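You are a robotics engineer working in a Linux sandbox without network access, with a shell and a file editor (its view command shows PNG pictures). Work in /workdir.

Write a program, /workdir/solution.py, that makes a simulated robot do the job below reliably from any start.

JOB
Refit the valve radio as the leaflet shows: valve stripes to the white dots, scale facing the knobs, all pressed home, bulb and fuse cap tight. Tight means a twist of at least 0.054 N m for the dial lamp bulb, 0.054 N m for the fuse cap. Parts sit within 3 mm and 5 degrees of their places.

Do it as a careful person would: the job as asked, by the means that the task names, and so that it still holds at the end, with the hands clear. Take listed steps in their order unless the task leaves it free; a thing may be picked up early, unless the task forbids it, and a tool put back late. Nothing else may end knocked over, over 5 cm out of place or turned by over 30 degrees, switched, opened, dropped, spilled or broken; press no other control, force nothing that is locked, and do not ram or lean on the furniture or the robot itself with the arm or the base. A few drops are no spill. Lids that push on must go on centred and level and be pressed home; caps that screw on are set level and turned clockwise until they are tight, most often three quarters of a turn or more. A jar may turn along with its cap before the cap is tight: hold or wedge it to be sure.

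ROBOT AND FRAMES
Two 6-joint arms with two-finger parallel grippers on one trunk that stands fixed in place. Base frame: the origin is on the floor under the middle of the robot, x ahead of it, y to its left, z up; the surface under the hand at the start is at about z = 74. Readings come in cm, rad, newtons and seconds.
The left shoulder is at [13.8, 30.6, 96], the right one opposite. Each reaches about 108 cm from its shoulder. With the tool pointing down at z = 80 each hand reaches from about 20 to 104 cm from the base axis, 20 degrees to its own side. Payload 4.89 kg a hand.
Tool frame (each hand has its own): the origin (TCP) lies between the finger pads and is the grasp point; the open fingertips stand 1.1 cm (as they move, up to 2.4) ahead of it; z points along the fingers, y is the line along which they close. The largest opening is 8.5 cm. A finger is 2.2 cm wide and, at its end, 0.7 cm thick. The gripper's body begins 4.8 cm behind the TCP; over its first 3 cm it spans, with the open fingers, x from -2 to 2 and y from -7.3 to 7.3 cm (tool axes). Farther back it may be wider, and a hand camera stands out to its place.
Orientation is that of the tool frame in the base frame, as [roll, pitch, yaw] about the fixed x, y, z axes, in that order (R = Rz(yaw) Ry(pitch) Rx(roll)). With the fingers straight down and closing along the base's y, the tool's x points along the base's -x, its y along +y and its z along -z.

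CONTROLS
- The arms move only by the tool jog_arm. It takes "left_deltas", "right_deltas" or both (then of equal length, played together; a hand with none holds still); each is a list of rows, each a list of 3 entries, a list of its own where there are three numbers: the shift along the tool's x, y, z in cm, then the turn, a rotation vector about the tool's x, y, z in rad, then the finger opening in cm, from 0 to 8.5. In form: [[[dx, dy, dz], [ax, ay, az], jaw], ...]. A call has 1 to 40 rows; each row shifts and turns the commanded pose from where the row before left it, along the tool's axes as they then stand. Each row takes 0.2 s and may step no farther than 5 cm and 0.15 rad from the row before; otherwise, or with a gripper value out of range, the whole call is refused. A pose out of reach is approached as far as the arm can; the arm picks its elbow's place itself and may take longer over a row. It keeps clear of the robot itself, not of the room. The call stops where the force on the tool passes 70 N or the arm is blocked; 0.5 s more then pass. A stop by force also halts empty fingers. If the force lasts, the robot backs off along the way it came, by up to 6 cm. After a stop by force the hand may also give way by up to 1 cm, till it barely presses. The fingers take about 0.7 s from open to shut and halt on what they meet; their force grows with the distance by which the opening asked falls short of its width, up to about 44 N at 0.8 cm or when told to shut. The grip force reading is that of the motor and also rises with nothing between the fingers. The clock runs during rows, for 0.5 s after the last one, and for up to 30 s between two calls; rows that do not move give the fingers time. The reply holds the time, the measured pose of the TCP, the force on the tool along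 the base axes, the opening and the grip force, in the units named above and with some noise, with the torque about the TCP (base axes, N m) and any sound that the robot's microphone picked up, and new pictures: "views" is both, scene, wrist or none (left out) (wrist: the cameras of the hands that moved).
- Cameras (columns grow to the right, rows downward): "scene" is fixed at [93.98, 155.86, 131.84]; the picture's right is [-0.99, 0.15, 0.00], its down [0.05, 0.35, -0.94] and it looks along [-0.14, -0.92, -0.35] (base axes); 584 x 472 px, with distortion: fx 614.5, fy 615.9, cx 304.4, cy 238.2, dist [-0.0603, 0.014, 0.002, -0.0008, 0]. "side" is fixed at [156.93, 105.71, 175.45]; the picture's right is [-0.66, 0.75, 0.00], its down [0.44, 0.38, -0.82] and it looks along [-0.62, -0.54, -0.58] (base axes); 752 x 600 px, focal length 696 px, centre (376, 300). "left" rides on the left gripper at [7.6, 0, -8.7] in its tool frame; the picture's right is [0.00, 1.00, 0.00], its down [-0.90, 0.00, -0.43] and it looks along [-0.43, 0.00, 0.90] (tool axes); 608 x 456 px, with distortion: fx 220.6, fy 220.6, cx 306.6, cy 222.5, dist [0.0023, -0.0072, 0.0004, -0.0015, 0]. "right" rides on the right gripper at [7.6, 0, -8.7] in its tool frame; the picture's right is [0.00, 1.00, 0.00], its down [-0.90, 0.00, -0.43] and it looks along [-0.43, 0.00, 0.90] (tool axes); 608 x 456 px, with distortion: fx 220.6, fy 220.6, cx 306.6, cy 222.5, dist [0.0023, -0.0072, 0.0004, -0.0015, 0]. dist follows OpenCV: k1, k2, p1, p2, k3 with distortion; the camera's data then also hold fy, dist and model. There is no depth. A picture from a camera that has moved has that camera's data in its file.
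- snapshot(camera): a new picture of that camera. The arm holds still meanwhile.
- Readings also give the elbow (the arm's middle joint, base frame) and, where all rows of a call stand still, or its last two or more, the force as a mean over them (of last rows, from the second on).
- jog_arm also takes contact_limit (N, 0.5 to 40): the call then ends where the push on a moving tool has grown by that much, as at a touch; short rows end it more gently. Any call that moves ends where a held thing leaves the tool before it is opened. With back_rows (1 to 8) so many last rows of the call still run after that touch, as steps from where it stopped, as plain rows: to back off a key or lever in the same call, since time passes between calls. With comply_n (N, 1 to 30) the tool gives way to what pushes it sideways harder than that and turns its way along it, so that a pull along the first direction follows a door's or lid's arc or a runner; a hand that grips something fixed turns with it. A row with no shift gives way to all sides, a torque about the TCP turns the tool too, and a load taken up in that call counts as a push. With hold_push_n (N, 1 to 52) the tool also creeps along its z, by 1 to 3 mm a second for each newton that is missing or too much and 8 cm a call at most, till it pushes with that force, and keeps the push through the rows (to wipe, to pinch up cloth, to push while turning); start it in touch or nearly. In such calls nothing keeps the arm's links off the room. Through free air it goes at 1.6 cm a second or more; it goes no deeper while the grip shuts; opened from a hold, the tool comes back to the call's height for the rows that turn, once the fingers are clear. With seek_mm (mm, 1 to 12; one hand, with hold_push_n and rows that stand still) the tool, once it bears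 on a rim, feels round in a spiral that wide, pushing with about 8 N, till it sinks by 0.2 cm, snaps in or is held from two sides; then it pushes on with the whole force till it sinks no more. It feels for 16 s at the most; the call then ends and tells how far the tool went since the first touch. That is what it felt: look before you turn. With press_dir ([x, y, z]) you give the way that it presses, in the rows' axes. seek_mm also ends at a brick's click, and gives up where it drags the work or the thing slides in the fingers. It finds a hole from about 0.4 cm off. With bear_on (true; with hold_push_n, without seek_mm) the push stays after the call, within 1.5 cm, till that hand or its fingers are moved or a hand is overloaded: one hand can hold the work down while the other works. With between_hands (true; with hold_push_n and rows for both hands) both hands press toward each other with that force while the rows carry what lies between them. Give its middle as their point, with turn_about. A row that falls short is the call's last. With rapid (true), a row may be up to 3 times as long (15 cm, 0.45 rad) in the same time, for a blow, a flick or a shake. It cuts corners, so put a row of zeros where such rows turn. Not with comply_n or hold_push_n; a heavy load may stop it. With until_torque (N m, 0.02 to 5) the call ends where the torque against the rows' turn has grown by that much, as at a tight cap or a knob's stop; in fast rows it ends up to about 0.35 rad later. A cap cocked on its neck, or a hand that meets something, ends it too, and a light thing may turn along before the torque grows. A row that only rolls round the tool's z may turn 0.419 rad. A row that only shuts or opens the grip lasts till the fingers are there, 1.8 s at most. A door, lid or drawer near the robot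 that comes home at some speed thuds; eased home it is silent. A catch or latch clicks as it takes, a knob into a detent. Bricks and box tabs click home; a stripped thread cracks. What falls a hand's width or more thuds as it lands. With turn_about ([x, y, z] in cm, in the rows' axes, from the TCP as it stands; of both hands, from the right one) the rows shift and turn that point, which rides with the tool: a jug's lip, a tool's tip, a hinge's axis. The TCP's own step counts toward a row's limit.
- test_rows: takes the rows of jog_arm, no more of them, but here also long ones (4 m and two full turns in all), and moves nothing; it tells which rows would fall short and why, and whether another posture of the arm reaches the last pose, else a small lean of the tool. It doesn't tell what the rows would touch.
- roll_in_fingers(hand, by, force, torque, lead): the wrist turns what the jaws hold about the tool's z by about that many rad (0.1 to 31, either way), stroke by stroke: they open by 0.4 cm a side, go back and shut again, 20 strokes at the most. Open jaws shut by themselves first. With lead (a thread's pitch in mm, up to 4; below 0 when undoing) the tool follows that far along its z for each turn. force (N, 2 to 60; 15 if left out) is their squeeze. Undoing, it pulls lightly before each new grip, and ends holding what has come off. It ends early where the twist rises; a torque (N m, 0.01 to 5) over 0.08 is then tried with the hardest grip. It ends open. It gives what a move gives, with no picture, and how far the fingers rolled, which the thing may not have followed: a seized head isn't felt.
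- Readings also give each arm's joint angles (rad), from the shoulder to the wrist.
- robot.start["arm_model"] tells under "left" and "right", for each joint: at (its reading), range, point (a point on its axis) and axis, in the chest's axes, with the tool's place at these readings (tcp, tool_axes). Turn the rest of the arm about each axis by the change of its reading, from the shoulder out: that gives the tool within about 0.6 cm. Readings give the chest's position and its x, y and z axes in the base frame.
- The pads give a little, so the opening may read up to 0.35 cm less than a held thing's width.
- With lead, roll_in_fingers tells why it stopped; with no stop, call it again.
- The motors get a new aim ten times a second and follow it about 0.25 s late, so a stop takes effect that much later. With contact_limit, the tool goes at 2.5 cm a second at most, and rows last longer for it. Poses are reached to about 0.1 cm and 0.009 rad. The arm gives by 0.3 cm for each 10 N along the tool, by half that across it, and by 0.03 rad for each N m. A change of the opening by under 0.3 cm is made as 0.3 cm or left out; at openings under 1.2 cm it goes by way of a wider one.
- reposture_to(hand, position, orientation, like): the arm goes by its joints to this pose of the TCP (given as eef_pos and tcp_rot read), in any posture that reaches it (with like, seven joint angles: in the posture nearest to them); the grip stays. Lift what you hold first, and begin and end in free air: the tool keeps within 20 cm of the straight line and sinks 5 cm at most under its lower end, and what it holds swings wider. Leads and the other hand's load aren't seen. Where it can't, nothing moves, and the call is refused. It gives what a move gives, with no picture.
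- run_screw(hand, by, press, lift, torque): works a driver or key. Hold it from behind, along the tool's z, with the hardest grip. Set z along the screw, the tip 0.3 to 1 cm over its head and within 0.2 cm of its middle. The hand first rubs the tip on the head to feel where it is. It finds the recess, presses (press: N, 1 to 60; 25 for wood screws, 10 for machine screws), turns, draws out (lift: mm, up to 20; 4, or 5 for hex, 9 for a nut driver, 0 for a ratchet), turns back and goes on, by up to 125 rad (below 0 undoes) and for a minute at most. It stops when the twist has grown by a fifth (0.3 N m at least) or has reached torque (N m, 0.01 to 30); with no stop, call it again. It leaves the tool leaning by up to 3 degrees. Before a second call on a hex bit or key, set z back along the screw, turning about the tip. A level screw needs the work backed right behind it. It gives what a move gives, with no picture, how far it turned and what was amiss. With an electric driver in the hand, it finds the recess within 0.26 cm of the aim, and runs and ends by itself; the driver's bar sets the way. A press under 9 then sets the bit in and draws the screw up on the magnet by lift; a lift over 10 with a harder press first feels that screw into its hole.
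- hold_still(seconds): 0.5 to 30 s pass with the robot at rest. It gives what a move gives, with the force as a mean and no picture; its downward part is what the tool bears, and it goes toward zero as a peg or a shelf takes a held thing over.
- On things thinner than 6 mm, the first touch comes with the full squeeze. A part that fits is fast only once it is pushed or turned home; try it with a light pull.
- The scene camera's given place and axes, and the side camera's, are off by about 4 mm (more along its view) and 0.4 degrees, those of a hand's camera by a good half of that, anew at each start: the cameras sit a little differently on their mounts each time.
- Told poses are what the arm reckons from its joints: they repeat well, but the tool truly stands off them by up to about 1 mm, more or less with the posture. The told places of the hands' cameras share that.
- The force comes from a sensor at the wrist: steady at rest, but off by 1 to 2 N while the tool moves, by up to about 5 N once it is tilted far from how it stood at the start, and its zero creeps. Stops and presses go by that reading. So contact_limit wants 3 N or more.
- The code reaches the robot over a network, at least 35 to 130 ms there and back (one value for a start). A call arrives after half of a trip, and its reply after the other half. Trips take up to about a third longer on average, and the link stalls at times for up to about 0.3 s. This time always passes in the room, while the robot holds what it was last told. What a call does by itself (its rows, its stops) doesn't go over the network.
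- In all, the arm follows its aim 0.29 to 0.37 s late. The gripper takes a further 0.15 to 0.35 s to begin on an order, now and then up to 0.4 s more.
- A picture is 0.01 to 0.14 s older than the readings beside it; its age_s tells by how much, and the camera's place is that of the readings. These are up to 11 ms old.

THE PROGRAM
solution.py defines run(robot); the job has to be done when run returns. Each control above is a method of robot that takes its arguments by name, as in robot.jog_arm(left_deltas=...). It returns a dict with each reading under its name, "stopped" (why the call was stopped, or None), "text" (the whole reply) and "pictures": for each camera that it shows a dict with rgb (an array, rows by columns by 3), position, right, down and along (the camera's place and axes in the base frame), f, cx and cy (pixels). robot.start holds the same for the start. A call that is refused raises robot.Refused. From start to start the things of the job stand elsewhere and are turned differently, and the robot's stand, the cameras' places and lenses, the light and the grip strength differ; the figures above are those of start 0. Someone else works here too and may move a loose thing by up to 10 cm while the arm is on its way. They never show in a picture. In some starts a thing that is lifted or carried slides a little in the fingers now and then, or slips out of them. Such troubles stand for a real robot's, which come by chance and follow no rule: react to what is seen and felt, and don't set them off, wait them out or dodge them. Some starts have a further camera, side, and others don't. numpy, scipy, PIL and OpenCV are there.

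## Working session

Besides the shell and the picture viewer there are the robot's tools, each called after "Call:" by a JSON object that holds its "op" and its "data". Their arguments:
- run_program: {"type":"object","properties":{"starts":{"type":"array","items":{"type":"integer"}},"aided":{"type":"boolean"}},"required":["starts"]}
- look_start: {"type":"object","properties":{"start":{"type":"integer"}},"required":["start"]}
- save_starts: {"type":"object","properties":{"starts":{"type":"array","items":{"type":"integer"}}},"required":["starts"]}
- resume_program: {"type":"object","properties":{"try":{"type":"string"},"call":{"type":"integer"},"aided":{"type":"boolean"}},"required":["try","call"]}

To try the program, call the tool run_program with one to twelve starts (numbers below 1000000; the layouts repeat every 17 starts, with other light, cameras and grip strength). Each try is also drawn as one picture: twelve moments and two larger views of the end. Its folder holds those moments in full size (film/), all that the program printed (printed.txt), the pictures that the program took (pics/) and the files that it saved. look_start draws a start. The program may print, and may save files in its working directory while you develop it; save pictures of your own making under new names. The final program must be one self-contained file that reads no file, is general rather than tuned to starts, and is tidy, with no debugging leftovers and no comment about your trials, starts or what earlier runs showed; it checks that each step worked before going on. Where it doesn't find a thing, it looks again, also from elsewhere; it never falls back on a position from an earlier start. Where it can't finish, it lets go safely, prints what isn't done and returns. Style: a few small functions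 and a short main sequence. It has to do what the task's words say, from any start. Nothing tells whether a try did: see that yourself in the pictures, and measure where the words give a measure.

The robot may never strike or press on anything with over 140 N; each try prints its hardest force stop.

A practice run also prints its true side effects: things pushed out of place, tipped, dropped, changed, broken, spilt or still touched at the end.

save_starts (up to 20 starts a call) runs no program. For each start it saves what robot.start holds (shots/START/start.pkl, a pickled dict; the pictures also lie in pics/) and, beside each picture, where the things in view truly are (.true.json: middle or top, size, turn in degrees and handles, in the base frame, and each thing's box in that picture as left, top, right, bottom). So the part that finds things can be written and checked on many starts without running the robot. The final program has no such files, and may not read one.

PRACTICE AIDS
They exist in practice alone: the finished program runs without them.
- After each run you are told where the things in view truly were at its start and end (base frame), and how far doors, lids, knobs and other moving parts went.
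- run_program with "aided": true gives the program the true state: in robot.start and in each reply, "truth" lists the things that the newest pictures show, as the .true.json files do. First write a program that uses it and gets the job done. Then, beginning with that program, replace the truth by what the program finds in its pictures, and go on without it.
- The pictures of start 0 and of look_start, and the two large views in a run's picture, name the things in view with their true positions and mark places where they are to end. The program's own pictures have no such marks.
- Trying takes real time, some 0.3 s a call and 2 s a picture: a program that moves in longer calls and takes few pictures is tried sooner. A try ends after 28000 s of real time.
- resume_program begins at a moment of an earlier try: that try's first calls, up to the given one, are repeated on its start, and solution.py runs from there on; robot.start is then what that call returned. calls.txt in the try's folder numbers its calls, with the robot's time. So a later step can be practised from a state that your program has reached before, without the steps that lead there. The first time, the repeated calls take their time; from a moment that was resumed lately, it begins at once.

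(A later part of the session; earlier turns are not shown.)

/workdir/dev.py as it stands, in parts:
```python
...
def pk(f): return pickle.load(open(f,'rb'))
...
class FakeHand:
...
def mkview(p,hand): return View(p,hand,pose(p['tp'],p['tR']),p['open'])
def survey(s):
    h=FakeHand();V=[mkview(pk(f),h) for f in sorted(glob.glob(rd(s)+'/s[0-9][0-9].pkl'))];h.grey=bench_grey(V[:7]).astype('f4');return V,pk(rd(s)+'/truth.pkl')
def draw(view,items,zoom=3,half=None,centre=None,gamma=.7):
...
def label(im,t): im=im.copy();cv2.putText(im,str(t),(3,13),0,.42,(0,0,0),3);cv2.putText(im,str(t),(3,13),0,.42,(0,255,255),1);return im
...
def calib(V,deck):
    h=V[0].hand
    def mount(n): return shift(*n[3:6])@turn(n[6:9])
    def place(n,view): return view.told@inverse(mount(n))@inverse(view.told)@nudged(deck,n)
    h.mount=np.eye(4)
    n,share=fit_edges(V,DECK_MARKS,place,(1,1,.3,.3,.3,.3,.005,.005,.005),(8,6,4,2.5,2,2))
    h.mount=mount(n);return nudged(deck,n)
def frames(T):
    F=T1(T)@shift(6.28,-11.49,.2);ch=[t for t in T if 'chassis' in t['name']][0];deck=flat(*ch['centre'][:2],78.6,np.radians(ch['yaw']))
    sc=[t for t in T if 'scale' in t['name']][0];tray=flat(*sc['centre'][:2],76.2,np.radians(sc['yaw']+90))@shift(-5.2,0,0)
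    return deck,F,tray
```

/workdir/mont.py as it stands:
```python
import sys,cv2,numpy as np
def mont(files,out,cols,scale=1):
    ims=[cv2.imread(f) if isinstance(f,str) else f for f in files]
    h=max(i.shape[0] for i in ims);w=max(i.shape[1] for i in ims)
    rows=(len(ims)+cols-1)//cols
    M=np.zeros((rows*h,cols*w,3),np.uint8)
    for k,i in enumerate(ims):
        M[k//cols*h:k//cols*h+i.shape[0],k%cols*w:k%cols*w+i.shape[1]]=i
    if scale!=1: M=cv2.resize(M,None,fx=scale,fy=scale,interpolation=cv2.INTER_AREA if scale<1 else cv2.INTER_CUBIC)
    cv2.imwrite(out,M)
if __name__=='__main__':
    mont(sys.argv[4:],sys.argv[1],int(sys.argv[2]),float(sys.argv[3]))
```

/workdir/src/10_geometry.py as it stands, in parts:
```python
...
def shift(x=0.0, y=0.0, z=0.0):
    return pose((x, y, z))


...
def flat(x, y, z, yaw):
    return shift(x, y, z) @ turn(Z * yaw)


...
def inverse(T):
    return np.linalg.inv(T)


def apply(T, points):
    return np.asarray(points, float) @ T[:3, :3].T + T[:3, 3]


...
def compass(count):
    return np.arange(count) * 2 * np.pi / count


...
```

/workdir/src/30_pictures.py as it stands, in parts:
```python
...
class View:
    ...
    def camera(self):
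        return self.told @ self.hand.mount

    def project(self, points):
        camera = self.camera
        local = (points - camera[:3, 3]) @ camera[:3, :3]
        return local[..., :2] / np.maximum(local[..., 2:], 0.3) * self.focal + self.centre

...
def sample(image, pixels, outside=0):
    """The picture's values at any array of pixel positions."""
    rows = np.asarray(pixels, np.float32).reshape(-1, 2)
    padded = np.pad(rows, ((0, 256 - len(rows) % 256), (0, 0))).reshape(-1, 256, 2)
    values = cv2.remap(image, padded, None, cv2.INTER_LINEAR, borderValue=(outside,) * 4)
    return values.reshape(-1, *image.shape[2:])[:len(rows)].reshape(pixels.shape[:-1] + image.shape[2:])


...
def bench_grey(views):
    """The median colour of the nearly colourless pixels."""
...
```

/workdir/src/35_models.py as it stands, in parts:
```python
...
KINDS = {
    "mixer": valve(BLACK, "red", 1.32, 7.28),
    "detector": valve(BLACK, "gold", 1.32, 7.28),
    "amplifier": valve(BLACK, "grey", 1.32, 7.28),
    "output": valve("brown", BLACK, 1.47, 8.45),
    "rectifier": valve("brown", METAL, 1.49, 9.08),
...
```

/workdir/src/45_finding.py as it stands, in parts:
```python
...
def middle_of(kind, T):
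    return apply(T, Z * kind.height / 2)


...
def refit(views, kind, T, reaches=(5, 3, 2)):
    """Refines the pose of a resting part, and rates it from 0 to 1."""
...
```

Call:
{"op": "run_program", "data": {"starts": [6], "aided": true}}

```text
start 6: the program ran to its end; ended at 106 s after 63 calls; force stops 0; side effects: none; picture: runs/017_start6/film.png
truly, at the start (base frame, cm): radio chassis middle [73.4, 28.5, 78.8], turned -135.0 degrees; mains fuse middle [45.0, 14.6, 76.4], turned -136.0 degrees; tuning scale middle [44.1, 6.7, 81.2], turned 134.0 degrees; rectifier valve middle [107.9, 53.1, 75.5], turned 129.0 degrees; output valve middle [97.4, 56.4, 79.3], turned -45.0 degrees; detector valve middle [104.8, 43.0, 75.4], turned 121.0 degrees; amplifier valve middle [102.5, 36.5, 75.4], turned -6.0 degrees; mixer valve middle [89.6, 71.1, 75.4], turned -150.0 degrees; square coil can middle [75.9, 51.9, 75.5], turned 116.0 degrees; square coil can middle [77.0, 65.0, 75.5], turned 44.0 degrees; smoothing capacitor middle [64.0, 48.7, 75.5], turned -87.0 degrees; voltage plug middle [86.9, 42.4, 75.0], turned -62.0 degrees; telescopic aerial middle [102.7, 51.1, 80.1], turned -45.0 degrees; round screening can middle [60.3, 6.4, 79.5], turned -136.0 degrees; round screening can middle [55.8, 2.1, 79.5], turned -136.0 degrees; control knob middle [56.0, 10.6, 77.1], turned -136.0 degrees
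truly, at the end (base frame, cm): radio chassis middle [73.4, 28.5, 78.8], turned -135.0 degrees; mains fuse middle [45.0, 14.6, 76.4], turned -136.0 degrees; tuning scale middle [44.1, 6.7, 81.2], turned 134.0 degrees; rectifier valve middle [107.9, 53.1, 75.5], turned 129.0 degrees; output valve middle [97.4, 56.4, 79.3], turned -45.0 degrees; detector valve middle [104.8, 43.0, 75.4], turned 121.0 degrees; amplifier valve middle [102.5, 36.5, 75.4], turned -6.0 degrees; mixer valve middle [90.8, 69.6, 75.4], turned -141.0 degrees; square coil can middle [76.2, 53.9, 75.5], turned 156.0 degrees; square coil can middle [77.0, 65.0, 75.5], turned 44.0 degrees; smoothing capacitor middle [62.8, 41.8, 75.5], turned 152.0 degrees; voltage plug middle [86.9, 42.4, 75.0], turned -62.0 degrees; telescopic aerial middle [102.7, 51.1, 80.1], turned -45.0 degrees; round screening can middle [60.3, 6.4, 79.5], turned -136.0 degrees; round screening can middle [55.8, 2.1, 79.5], turned -136.0 degrees; control knob middle [56.0, 10.6, 77.1], turned -136.0 degrees
calib [ 0.025  0.002  0.004  0.054 -0.076  0.194 -0.001 -0.001 -0.001] 0.9432870370370371
deck [73.425 28.502 78.6  ] -134.79718144740207 {'name': 'radio chassis', 'centre': [73.4, 28.5, 78.8], 'size': [35.0, 22.5, 9.6], 'yaw': -135.0, 'tilt': 0, 'foot_top_z': [74.0, 83.6]}
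dragged t29 p [64.2  45.08 77.51] F [-0.3  0.3 -0.2] T [-0.01 -0.06  0.02] op 0.0 25.1 
capacitor 0 3 asked [ 0.2 -3.   0. ] got [-1.4 -9.7  0.1] -87.0 152.0
dragged t46 p [61.77 41.55 79.6 ] F [-0.3 -4.5  5.3] T [ 0.29 -0.31  0.32] op 0.0 24.9 
capacitor 0.7 5 asked [-0.2  3.  -0. ] got [ 0.2  2.8 -0.1] 152.0 152.0
dragged t62 p [75.32 53.19 79.38] F [ 0.7 -0.8  2.4] T [-0.01 -0.03  0.02] op 0.0 25.1 
coil can 0 3 asked [-0.9  1.8 -0. ] got [-0.8  1.8  0. ] 116.0 116.0
dragged t75 p [76.28 53.96 79.53] F [-2.1 -4.4  4.2] T [ 0.19 -0.29  0.24] op 0.0 22.2 
coil can 0.7 5 asked [ 1.8  0.9 -0. ] got [1.1 0.2 0. ] 116.0 135.0
dragged t89 p [90.06 70.53 79.26] F [-0.8  2.3  3.9] T [0.02 0.   0.05] op 0.0 24.9 
mixer 0 4 asked [ 0.8 -1.8  0. ] got [ 0.8 -1.3  0. ] -146.0 -142.0
down t96 p [90.62 69.84 77.47] F [-1.1  0.6  1.4] T [-0.07 -0.08  0.02] op 8.53 0.1 stopped in row 6 (left hand): the force on the tool changed by as much as was asked; the commanded pose now lies on the row's line, as far along as the tool got
pinch t98 p [90.73 69.76 77.95] F [-0.8 -4.2  7.6] T [-0.33 -0.12 -0.01] op 7.07 4.4 
up t101 p [90.63 69.81 81.46] F [ 0.   0.5 -0.4] T [-0.03  0.    0.03] op 6.91 0.0 
[{'name': 'mixer valve', 'centre': [90.8, 69.6, 75.4], 'size': [2.9, 2.9, 7.3], 'yaw': -141.0, 'tilt': 92, 'foot_top_z': [73.6, 77.2]}]
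```

```bash
cd /workdir; ls runs/017_start6/film runs/017_start6/pics | head -50 | tr '\n' ' '; sed -n 8,20p runs/017_start6/calls.txt | cut -c1-200; python3 mont.py v/b.png 3 0.7 $(ls runs/017_start6/film/* | sed -n 2,4p) $(ls runs/017_start6/pics/*left.png | sed -n 5,7p)
```

```text
runs/017_start6/film: 00_0s.png 01_7s.png 02_20s.png 03_29s.png 04_46s.png 05_55s.png 06_69s.png 07_75s.png 08_86s.png 09_92s.png 10_103s.png 11_106s.png  runs/017_start6/pics: 000_left.json 000_left.png 000_right.json 000_right.png 000_scene.json 000_scene.png 000_side.json 000_side.png 004_left.json 004_left.png 006_left.json 006_left.png 009_left.json 009_left.png 011_left.json 011_left.png 012_left.json 012_left.png 021_left.json 021_left.png 022_left.json 022_left.png 023_left.json 023_left.png 032_left.json 032_left.png 033_left.json 033_left.png 034_left.json 034_left.png 043_left.json 043_left.png 044_left.json 044_left.png 045_left.json 8 18.2 s jog_arm
9 18.2 s snapshot
10 18.2 s snapshot
11 20.1 s jog_arm
12 22.1 s jog_arm
13 25.0 s jog_arm
14 28.8 s jog_arm
15 30.1 s jog_arm
16 31.5 s jog_arm
17 31.6 s snapshot
18 31.7 s snapshot
19 31.8 s snapshot
20 37.6 s jog_arm
```

View /workdir/v/b.png

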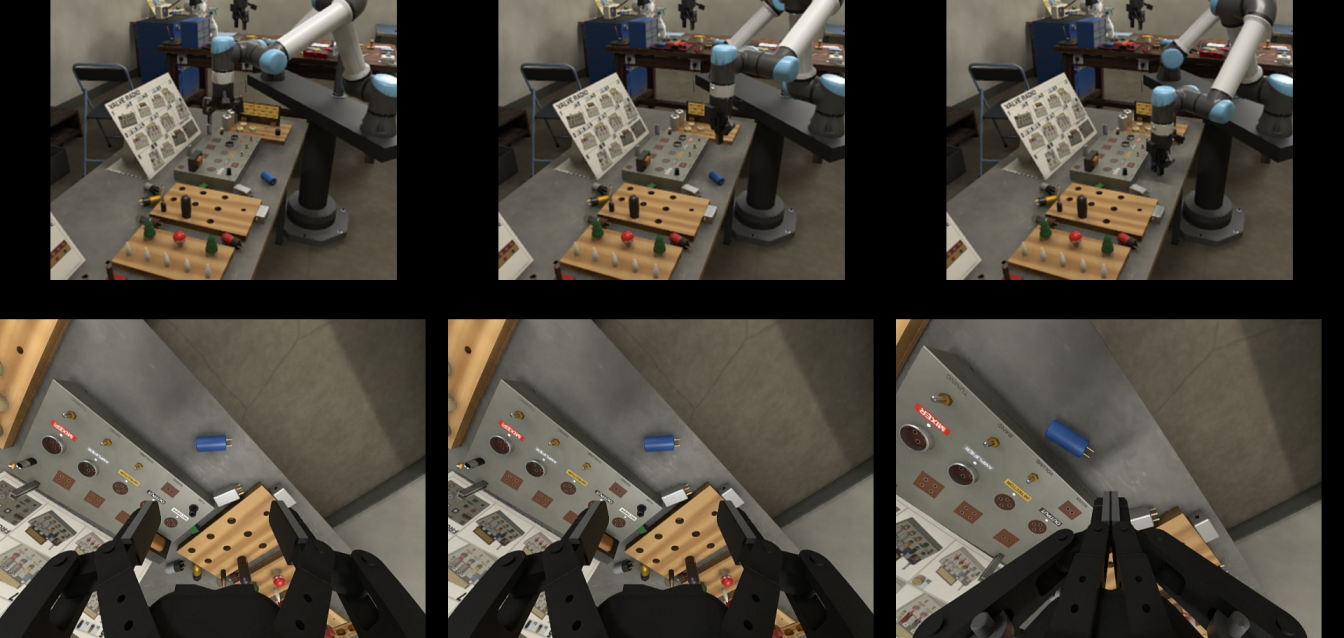

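```bash
cd /workdir
cat > o8.py <<'E'
from dev import *
h=FakeHand();V=[mkview(pk(f'runs/010_start12/{n}.pkl'),h) for n in('cal0','cal1','cal2')];h.grey=bench_grey(V).astype('f4');T=survey(12)[1];deck,rack,tray=frames(T);calib(V,deck)
W=[mkview(pk(f'runs/010_start12/{n}.pkl'),h) for n in('det_look0','det_look1','det_look2','det_look3','det0','det1')]
K=KINDS['detector'];G,r=refit(W[:5],K,flat(82.9,52.8,75.1,np.radians(164-90)));print(r,G[:3,3])
ims=[];A=compass(180)
for i,v in enumerate(W):
    g=G if i<5 else shift(0,0,v.tool[2,3]-W[4].tool[2,3]+4)@G
    ims.append(label(draw(v,[],3,50,middle_of(K,g)),apply(inverse(g),v.camera[:3,3]).round()))
    P=np.array([[(1.43*np.cos(a),1.43*np.sin(a),z) for a in A] for z in np.arange(4,1,-.05)]);im=(255*(sample(v.rgb,v.project(apply(g,P)))/255)**.7).astype('u1')[:,:,::-1]
    ims[-1]=np.vstack([ims[-1],cv2.resize(im,(300,100))])
mont(ims,'v/b.png',3)
E
python3 o8.py
```

```text
0.7694557672979128 [82.977 52.798 75.1  ]
```

View /workdir/v/b.png

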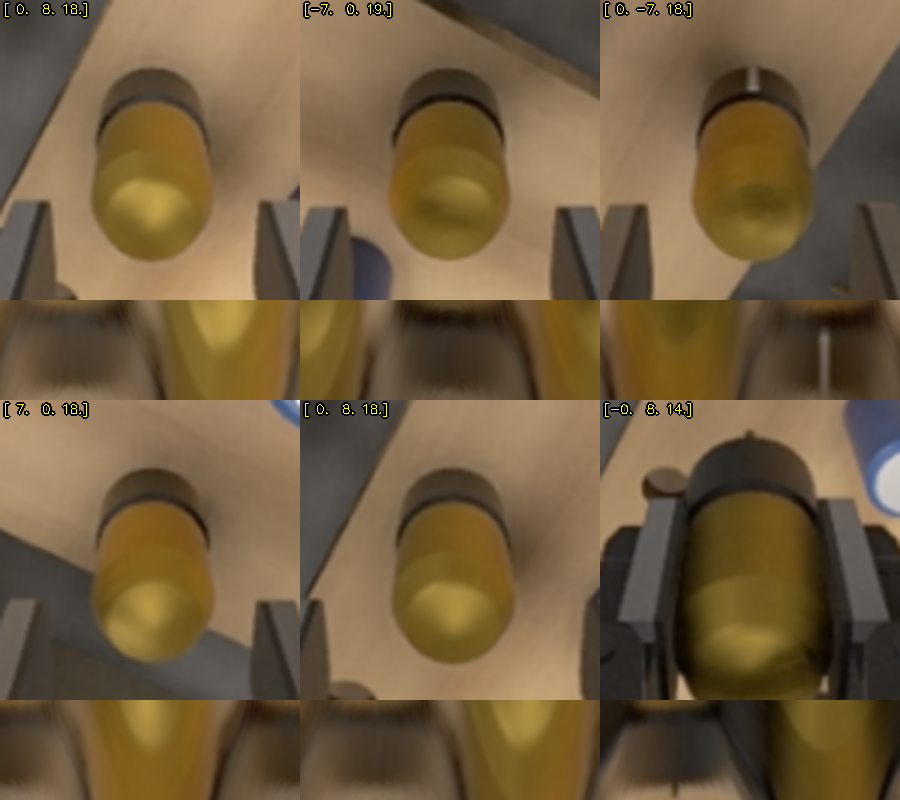

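```bash
cd /workdir; for r in 008 010; do cut -c1-210 runs/${r}_start12/printed.txt | grep -v -e '^deck' -e 'joints allow.*\]"\]$' | head -48; echo; done
```

```text
calib [-0.021  0.024 -0.    -0.052  0.121  0.112 -0.003  0.003  0.002] 0.9582850521436849
(0, 0, 0) sunk [ 0.028 -0.028 -0.17 ] F [ 0.6 -2.8 -0.1] Tz -0.02 
(0.1, 0, 0) sunk [ 0.006 -0.007 -0.35 ] F [-2.2 -1.6  0.2] Tz -0.01 
(-0.1, 0, 0) sunk [ 0.05  -0.007 -0.12 ] F [ 2.2 -0.4  0.7] Tz -0.01 
(0.2, 0, 0) sunk [-0.087 -0.042 -0.34 ] F [-2.5 -2.   0.1] Tz 0.0 
(-0.2, 0, 0) sunk [-0.005 -0.007 -0.03 ] F [-0.3 -0.1  0.7] Tz 0.0 
(0.3, 0, 0) sunk [-0.166 -0.035 -0.37 ] F [-3.5 -1.9 -0.1] Tz -0.02 
(-0.3, 0, 0) sunk [ 0.052 -0.021 -0.04 ] F [-0.2 -0.2 -0.3] Tz 0.01 
(0, 0.1, 0) sunk [-0.021 -0.022 -0.07 ] F [ 0.9 -2.2  0.5] Tz 0.0 
(0, -0.1, 0) sunk [ 0.028  0.044 -0.36 ] F [1.6 1.5 1.2] Tz 0.01 
(0, 0.2, 0) sunk [-0.014  0.041 -0.02 ] F [-0.4 -0.3  0. ] Tz 0.0 
(0, -0.2, 0) sunk [-0.007  0.01  -0.09 ] F [0.1 0.8 0.5] Tz 0.0 
(0, 0.3, 0) sunk [ 0.056  0.04  -0.03 ] F [-0.4 -0.3  0.2] Tz 0.0 
(0, -0.3, 0) sunk [-0.035  0.011 -0.03 ] F [0.3 0.1 0. ] Tz 0.0 
(0, 0, 10) sunk [ 0.035  0.036 -0.1  ] F [ 0.4 -2.2  1.5] Tz -0.02 
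(0, 0, -10) sunk [-0.    -0.014 -0.09 ] F [-0.1 -2.3  0.4] Tz 0.01 
(0, 0, 20) sunk [ 0.028  0.043 -0.01 ] F [-0.4  0.4  0.1] Tz 0.0 
(0, 0, 30) sunk [ 0.056  0.057 -0.02 ] F [-0.8 -0.4  0.5] Tz -0.02 
step t202 p [-4.86  5.19  5.47] F [ 0.3  0.2 -1.1] T [-0.04  0.03  0.  ] op 3.07 43.8 
step t203 p [-4.85  5.19  5.28] F [-0.6 -0.5  0. ] T [-0.02  0.01  0.01] op 3.07 43.7 
step t204 p [-4.79  5.18  5.17] F [-2.  -0.8  2.4] T [-0.1   0.18 -0.01] op 3.07 43.8 
step t206 p [-4.79  5.21  5.03] F [-4.4 -1.1  5. ] T [-0.12  0.27 -0.02] op 3.07 43.7 
step t207 p [-4.79  5.22  4.95] F [-4.4  0.7  5.9] T [-0.07  0.22 -0.02] op 3.07 44.1 
step t208 p [-4.78  5.19  4.69] F [-3.9  0.1  5.1] T [-0.03  0.2  -0.04] op 3.07 43.7 
step t210 p [-4.79  5.19  4.64] F [-5.4 -1.4  8.7] T [-0.09  0.25 -0.04] op 3.07 43.9 
step t211 p [-4.79  5.18  4.6 ] F [-6.1 -1.4 11.4] T [-0.08  0.29 -0.04] op 3.07 43.8 
step t212 p [-4.79  5.21  4.53] F [-6.7 -1.2 13.9] T [-0.12  0.36 -0.04] op 3.07 43.8 
step t214 p [-4.8   5.2   4.45] F [-6.8  0.6 16.3] T [-0.02  0.33 -0.03] op 3.07 43.6 
step t215 p [-4.78  5.17  4.04] F [-6.9 -1.1 11.8] T [-0.14  0.18 -0.03] op 3.07 43.7 
step t216 p [-4.77  5.17  4.04] F [-8.1 -1.1 16.6] T [-0.06  0.17 -0.02] op 3.07 43.5 
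step t218 p [-4.77  5.17  4.04] F [-9.5 -1.1 20.4] T [-0.05  0.2  -0.02] op 3.07 44.0 
step t219 p [-4.77  5.17  4.04] F [-10.3  -0.8  24.4] T [-0.09  0.28 -0.02] op 3.07 43.6 
step t220 p [-4.77  5.17  4.04] F [-11.7  -0.8  28.5] T [-0.06  0.27 -0.03] op 3.07 43.8 
step t222 p [-4.77  5.17  4.03] F [-12.8  -0.5  32.4] T [-0.09  0.28 -0.03] op 3.07 43.8 
step t223 p [-4.77  5.17  4.03] F [-13.4  -0.6  34.3] T [-0.05  0.3  -0.03] op 3.07 44.1 
step t224 p [-4.76  5.21  3.85] F [-9.8 -1.4 33.9] T [-0.14  0.27 -0.01] op 3.07 44.0 
open t227 p [-4.75  5.21  3.85] F [ 0.2  0.5 -0.5] T [-0.07  0.03 -0.01] op 6.04 0.0 

calib [-0.021  0.032 -0.001 -0.064  0.085  0.112 -0.005  0.004  0.002] 0.9575581395348837
pre t25 p [66.14 45.98 76.92] F [-11.8   3.8  31.7] T [-0.9  -3.8   0.19] op 3.0 0.1 
grip t27 p [66.13 45.98 76.95] F [-11.5   2.3  33. ] T [-0.82 -3.96 -0.01] op 1.32 43.7 
(array([[0.41 , 0.659, 2.02 , 3.341, 2.023, 0.507]]), array([ True]))
bulb touch t40 p [17.05  4.05  4.89] F [ 0.4 -1.5  1.8] T [0.25 0.12 0.2 ] op 1.32 44.1 stopped in row 7 (left hand): the force on the tool changed by as much as was asked; the commanded pose now lies on the ro
[15.059  5.114  2.076]
regrip t54 p [14.96  5.09  5.21] F [-1.4  0.3  0. ] T [-0.02  0.01 -0.01] op 1.29 43.4 
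bulb turn 1.60 t56 p [14.98  5.27  5.15] F [ 1.7 -1.5  4.3] T [ 0.1   0.14 -0.02] op 1.29 43.5 
    []
bulb turn 1.60 t65 p [15.01  5.22  4.89] F [-2.9 -1.4  4.4] T [-0.14  0.01  0.02] op 1.29 43.5 
    []
bulb turn 0.02 t72 p [15.02  5.13  4.8 ] F [ 0.1  0.2 -0.2] T [-0.06  0.03 -0.02] op 1.29 43.7 stopped in row 2 (left hand): the torque grew by the amount asked; the commanded pose is now the measured one
    ['stopped in row 2 (left hand): the torque grew by the amount asked; the commanded pose is now the measured one']
fuse grip t87 p [41.62 16.62 79.27] F [-0.3  0.4 -0.3] T [-0.08 -0.04  0.  ] op 0.59 42.2 
fuse lifted t90 p [41.55 16.62 91.16] F [ 0.1 -0.1 -0.8] T [ 0.02 -0.01 -0.02] op 0.59 42.9 
fuse touch t104 p [-13.97  -8.     4.66] F [ 0.1 -0.1  1.4] T [-0.02  0.05  0.  ] op 0.59 42.6 stopped in row 25 (left hand): the force on the tool changed by as much as was asked; the commanded pose now lies o
   TRUE mains fuse [-13.99  -8.03   1.8 ] [0.6, 0.6, 3.2] yaw 0 tilt 0
fcap grip t118 p [38.9  22.31 79.08] F [0.3 0.2 0.5] T [-0.05  0.03 -0.01] op 2.21 43.7 
fcap lifted t120 p [38.85 22.23 91.14] F [ 0.   0.4 -0.8] T [-0.06  0.01 -0.03] op 2.21 44.3 
fcap touch t134 p [-13.97  -8.     4.8 ] F [-1.2 -1.8  0. ] T [-0.09  0.   -0.02] op 2.21 43.7 stopped in row 20 (left hand): the force on the tool changed by as much as was asked; the commanded pose now lies o
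fcap turn 1.60 t136 p [-13.95  -8.03   4.61] F [-1.3 -3.4  3.9] T [-0.02  0.04  0.  ] op 2.21 43.8 
    []
fcap turn 1.60 t146 p [-13.94  -7.93   4.33] F [-1.7 -1.8  4.4] T [-0.1   0.07  0.  ] op 2.21 43.8 
    []
fcap turn 1.60 t155 p [-13.94  -7.93   4.09] F [-2.3 -2.4  3.6] T [-0.11 -0.08  0.01] op 2.21 43.9 
    []
fcap turn 1.60 t164 p [-13.94  -7.87   3.88] F [ 0.2 -5.8  3.9] T [-0.07  0.08 -0.01] op 2.21 43.8 
    []
fcap turn 1.61 t172 p [-13.93  -7.92   3.66] F [-1.7 -3.3  4. ] T [-0.1   0.05  0.  ] op 2.15 44.3 
    []
fcap turn 1.60 t181 p [-13.93  -7.91   3.41] F [ 1.3 -2.6  3.9] T [-0.16  0.09  0.02] op 2.11 44.2 
    []
fcap turn 1.60 t190 p [-13.93  -7.91   3.21] F [ 1.8 -3.8  3.5] T [-0.1   0.03 -0.01] op 2.11 44.0 
    []
fcap turn 1.61 t198 p [-13.94  -7.92   2.96] F [-1.9 -3.5  4. ] T [-0.03  0.04  0.01] op 2.11 43.5 
    []
   TRUE mains fuse [-13.99  -8.03   1.8 ] [0.6, 0.6, 3.2] yaw 0 tilt 0
knob grip t218 p [53.23 13.32 80.56] F [-0.9  1.6  5. ] T [-0.2  -0.07 -0.01] op 0.0 31.5 
knob lifted t220 p [52.61 13.44 90.82] F [-0.4 -0.3 -0.7] T [ 0.02 -0.05 -0.02] op 0.0 31.3 
knob hover t228 p [ 6.49 -8.2   4.49] F [ 0.1  0.1 -0.1] T [-0.04  0.02  0.  ] op 0.0 31.8 
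knob seek t245 p [ 6.55 -7.91  4.09] F [0.5 3.4 7.8] T [ 0.02 -0.08 -0.02] op 0.0 31.6 
    ['the left tool went since the first touch: [0.16, -0.24, 0.0]', 'stops so far: 2, the hardest at 77 N']
   TRUE control knob [25.25 -3.83 -1.5 ] [3.0, 3.0, 1.8] yaw 3 tilt 0
can grip t259 p [57.46  9.53 81.96] F [-0.2  0.3 -0.5] T [-0.06 -0.02 -0.01] op 3.96 42.9 
can lifted t261 p [57.31  9.6  94.  ] F [ 0.2  0.  -1. ] T [-0.02  0.02 -0.01] op 3.96 43.3 
can hover t268 p [12.96 -1.28  6.97] F [ 0.2  0.5 -0.6] T [-0.09  0.02 -0.02] op 3.96 43.1 
can seek t279 p [13.22 -1.21  5.64] F [-4.5  0.5  1.3] T [-0.26 -0.16  0.01] op 3.96 42.7 stopped in row 5 (left hand): it sank and bears again, or is held from two sides; the commanded pose is now the measured
    ['the left tool went since the first touch: [-0.05, -0.14, -0.22]', 'heard: snap', 'stops so far: 2, the hardest at 77 N', 'stopped in row 5 (left hand): it sank and bears again, or is held from two sides; 
```

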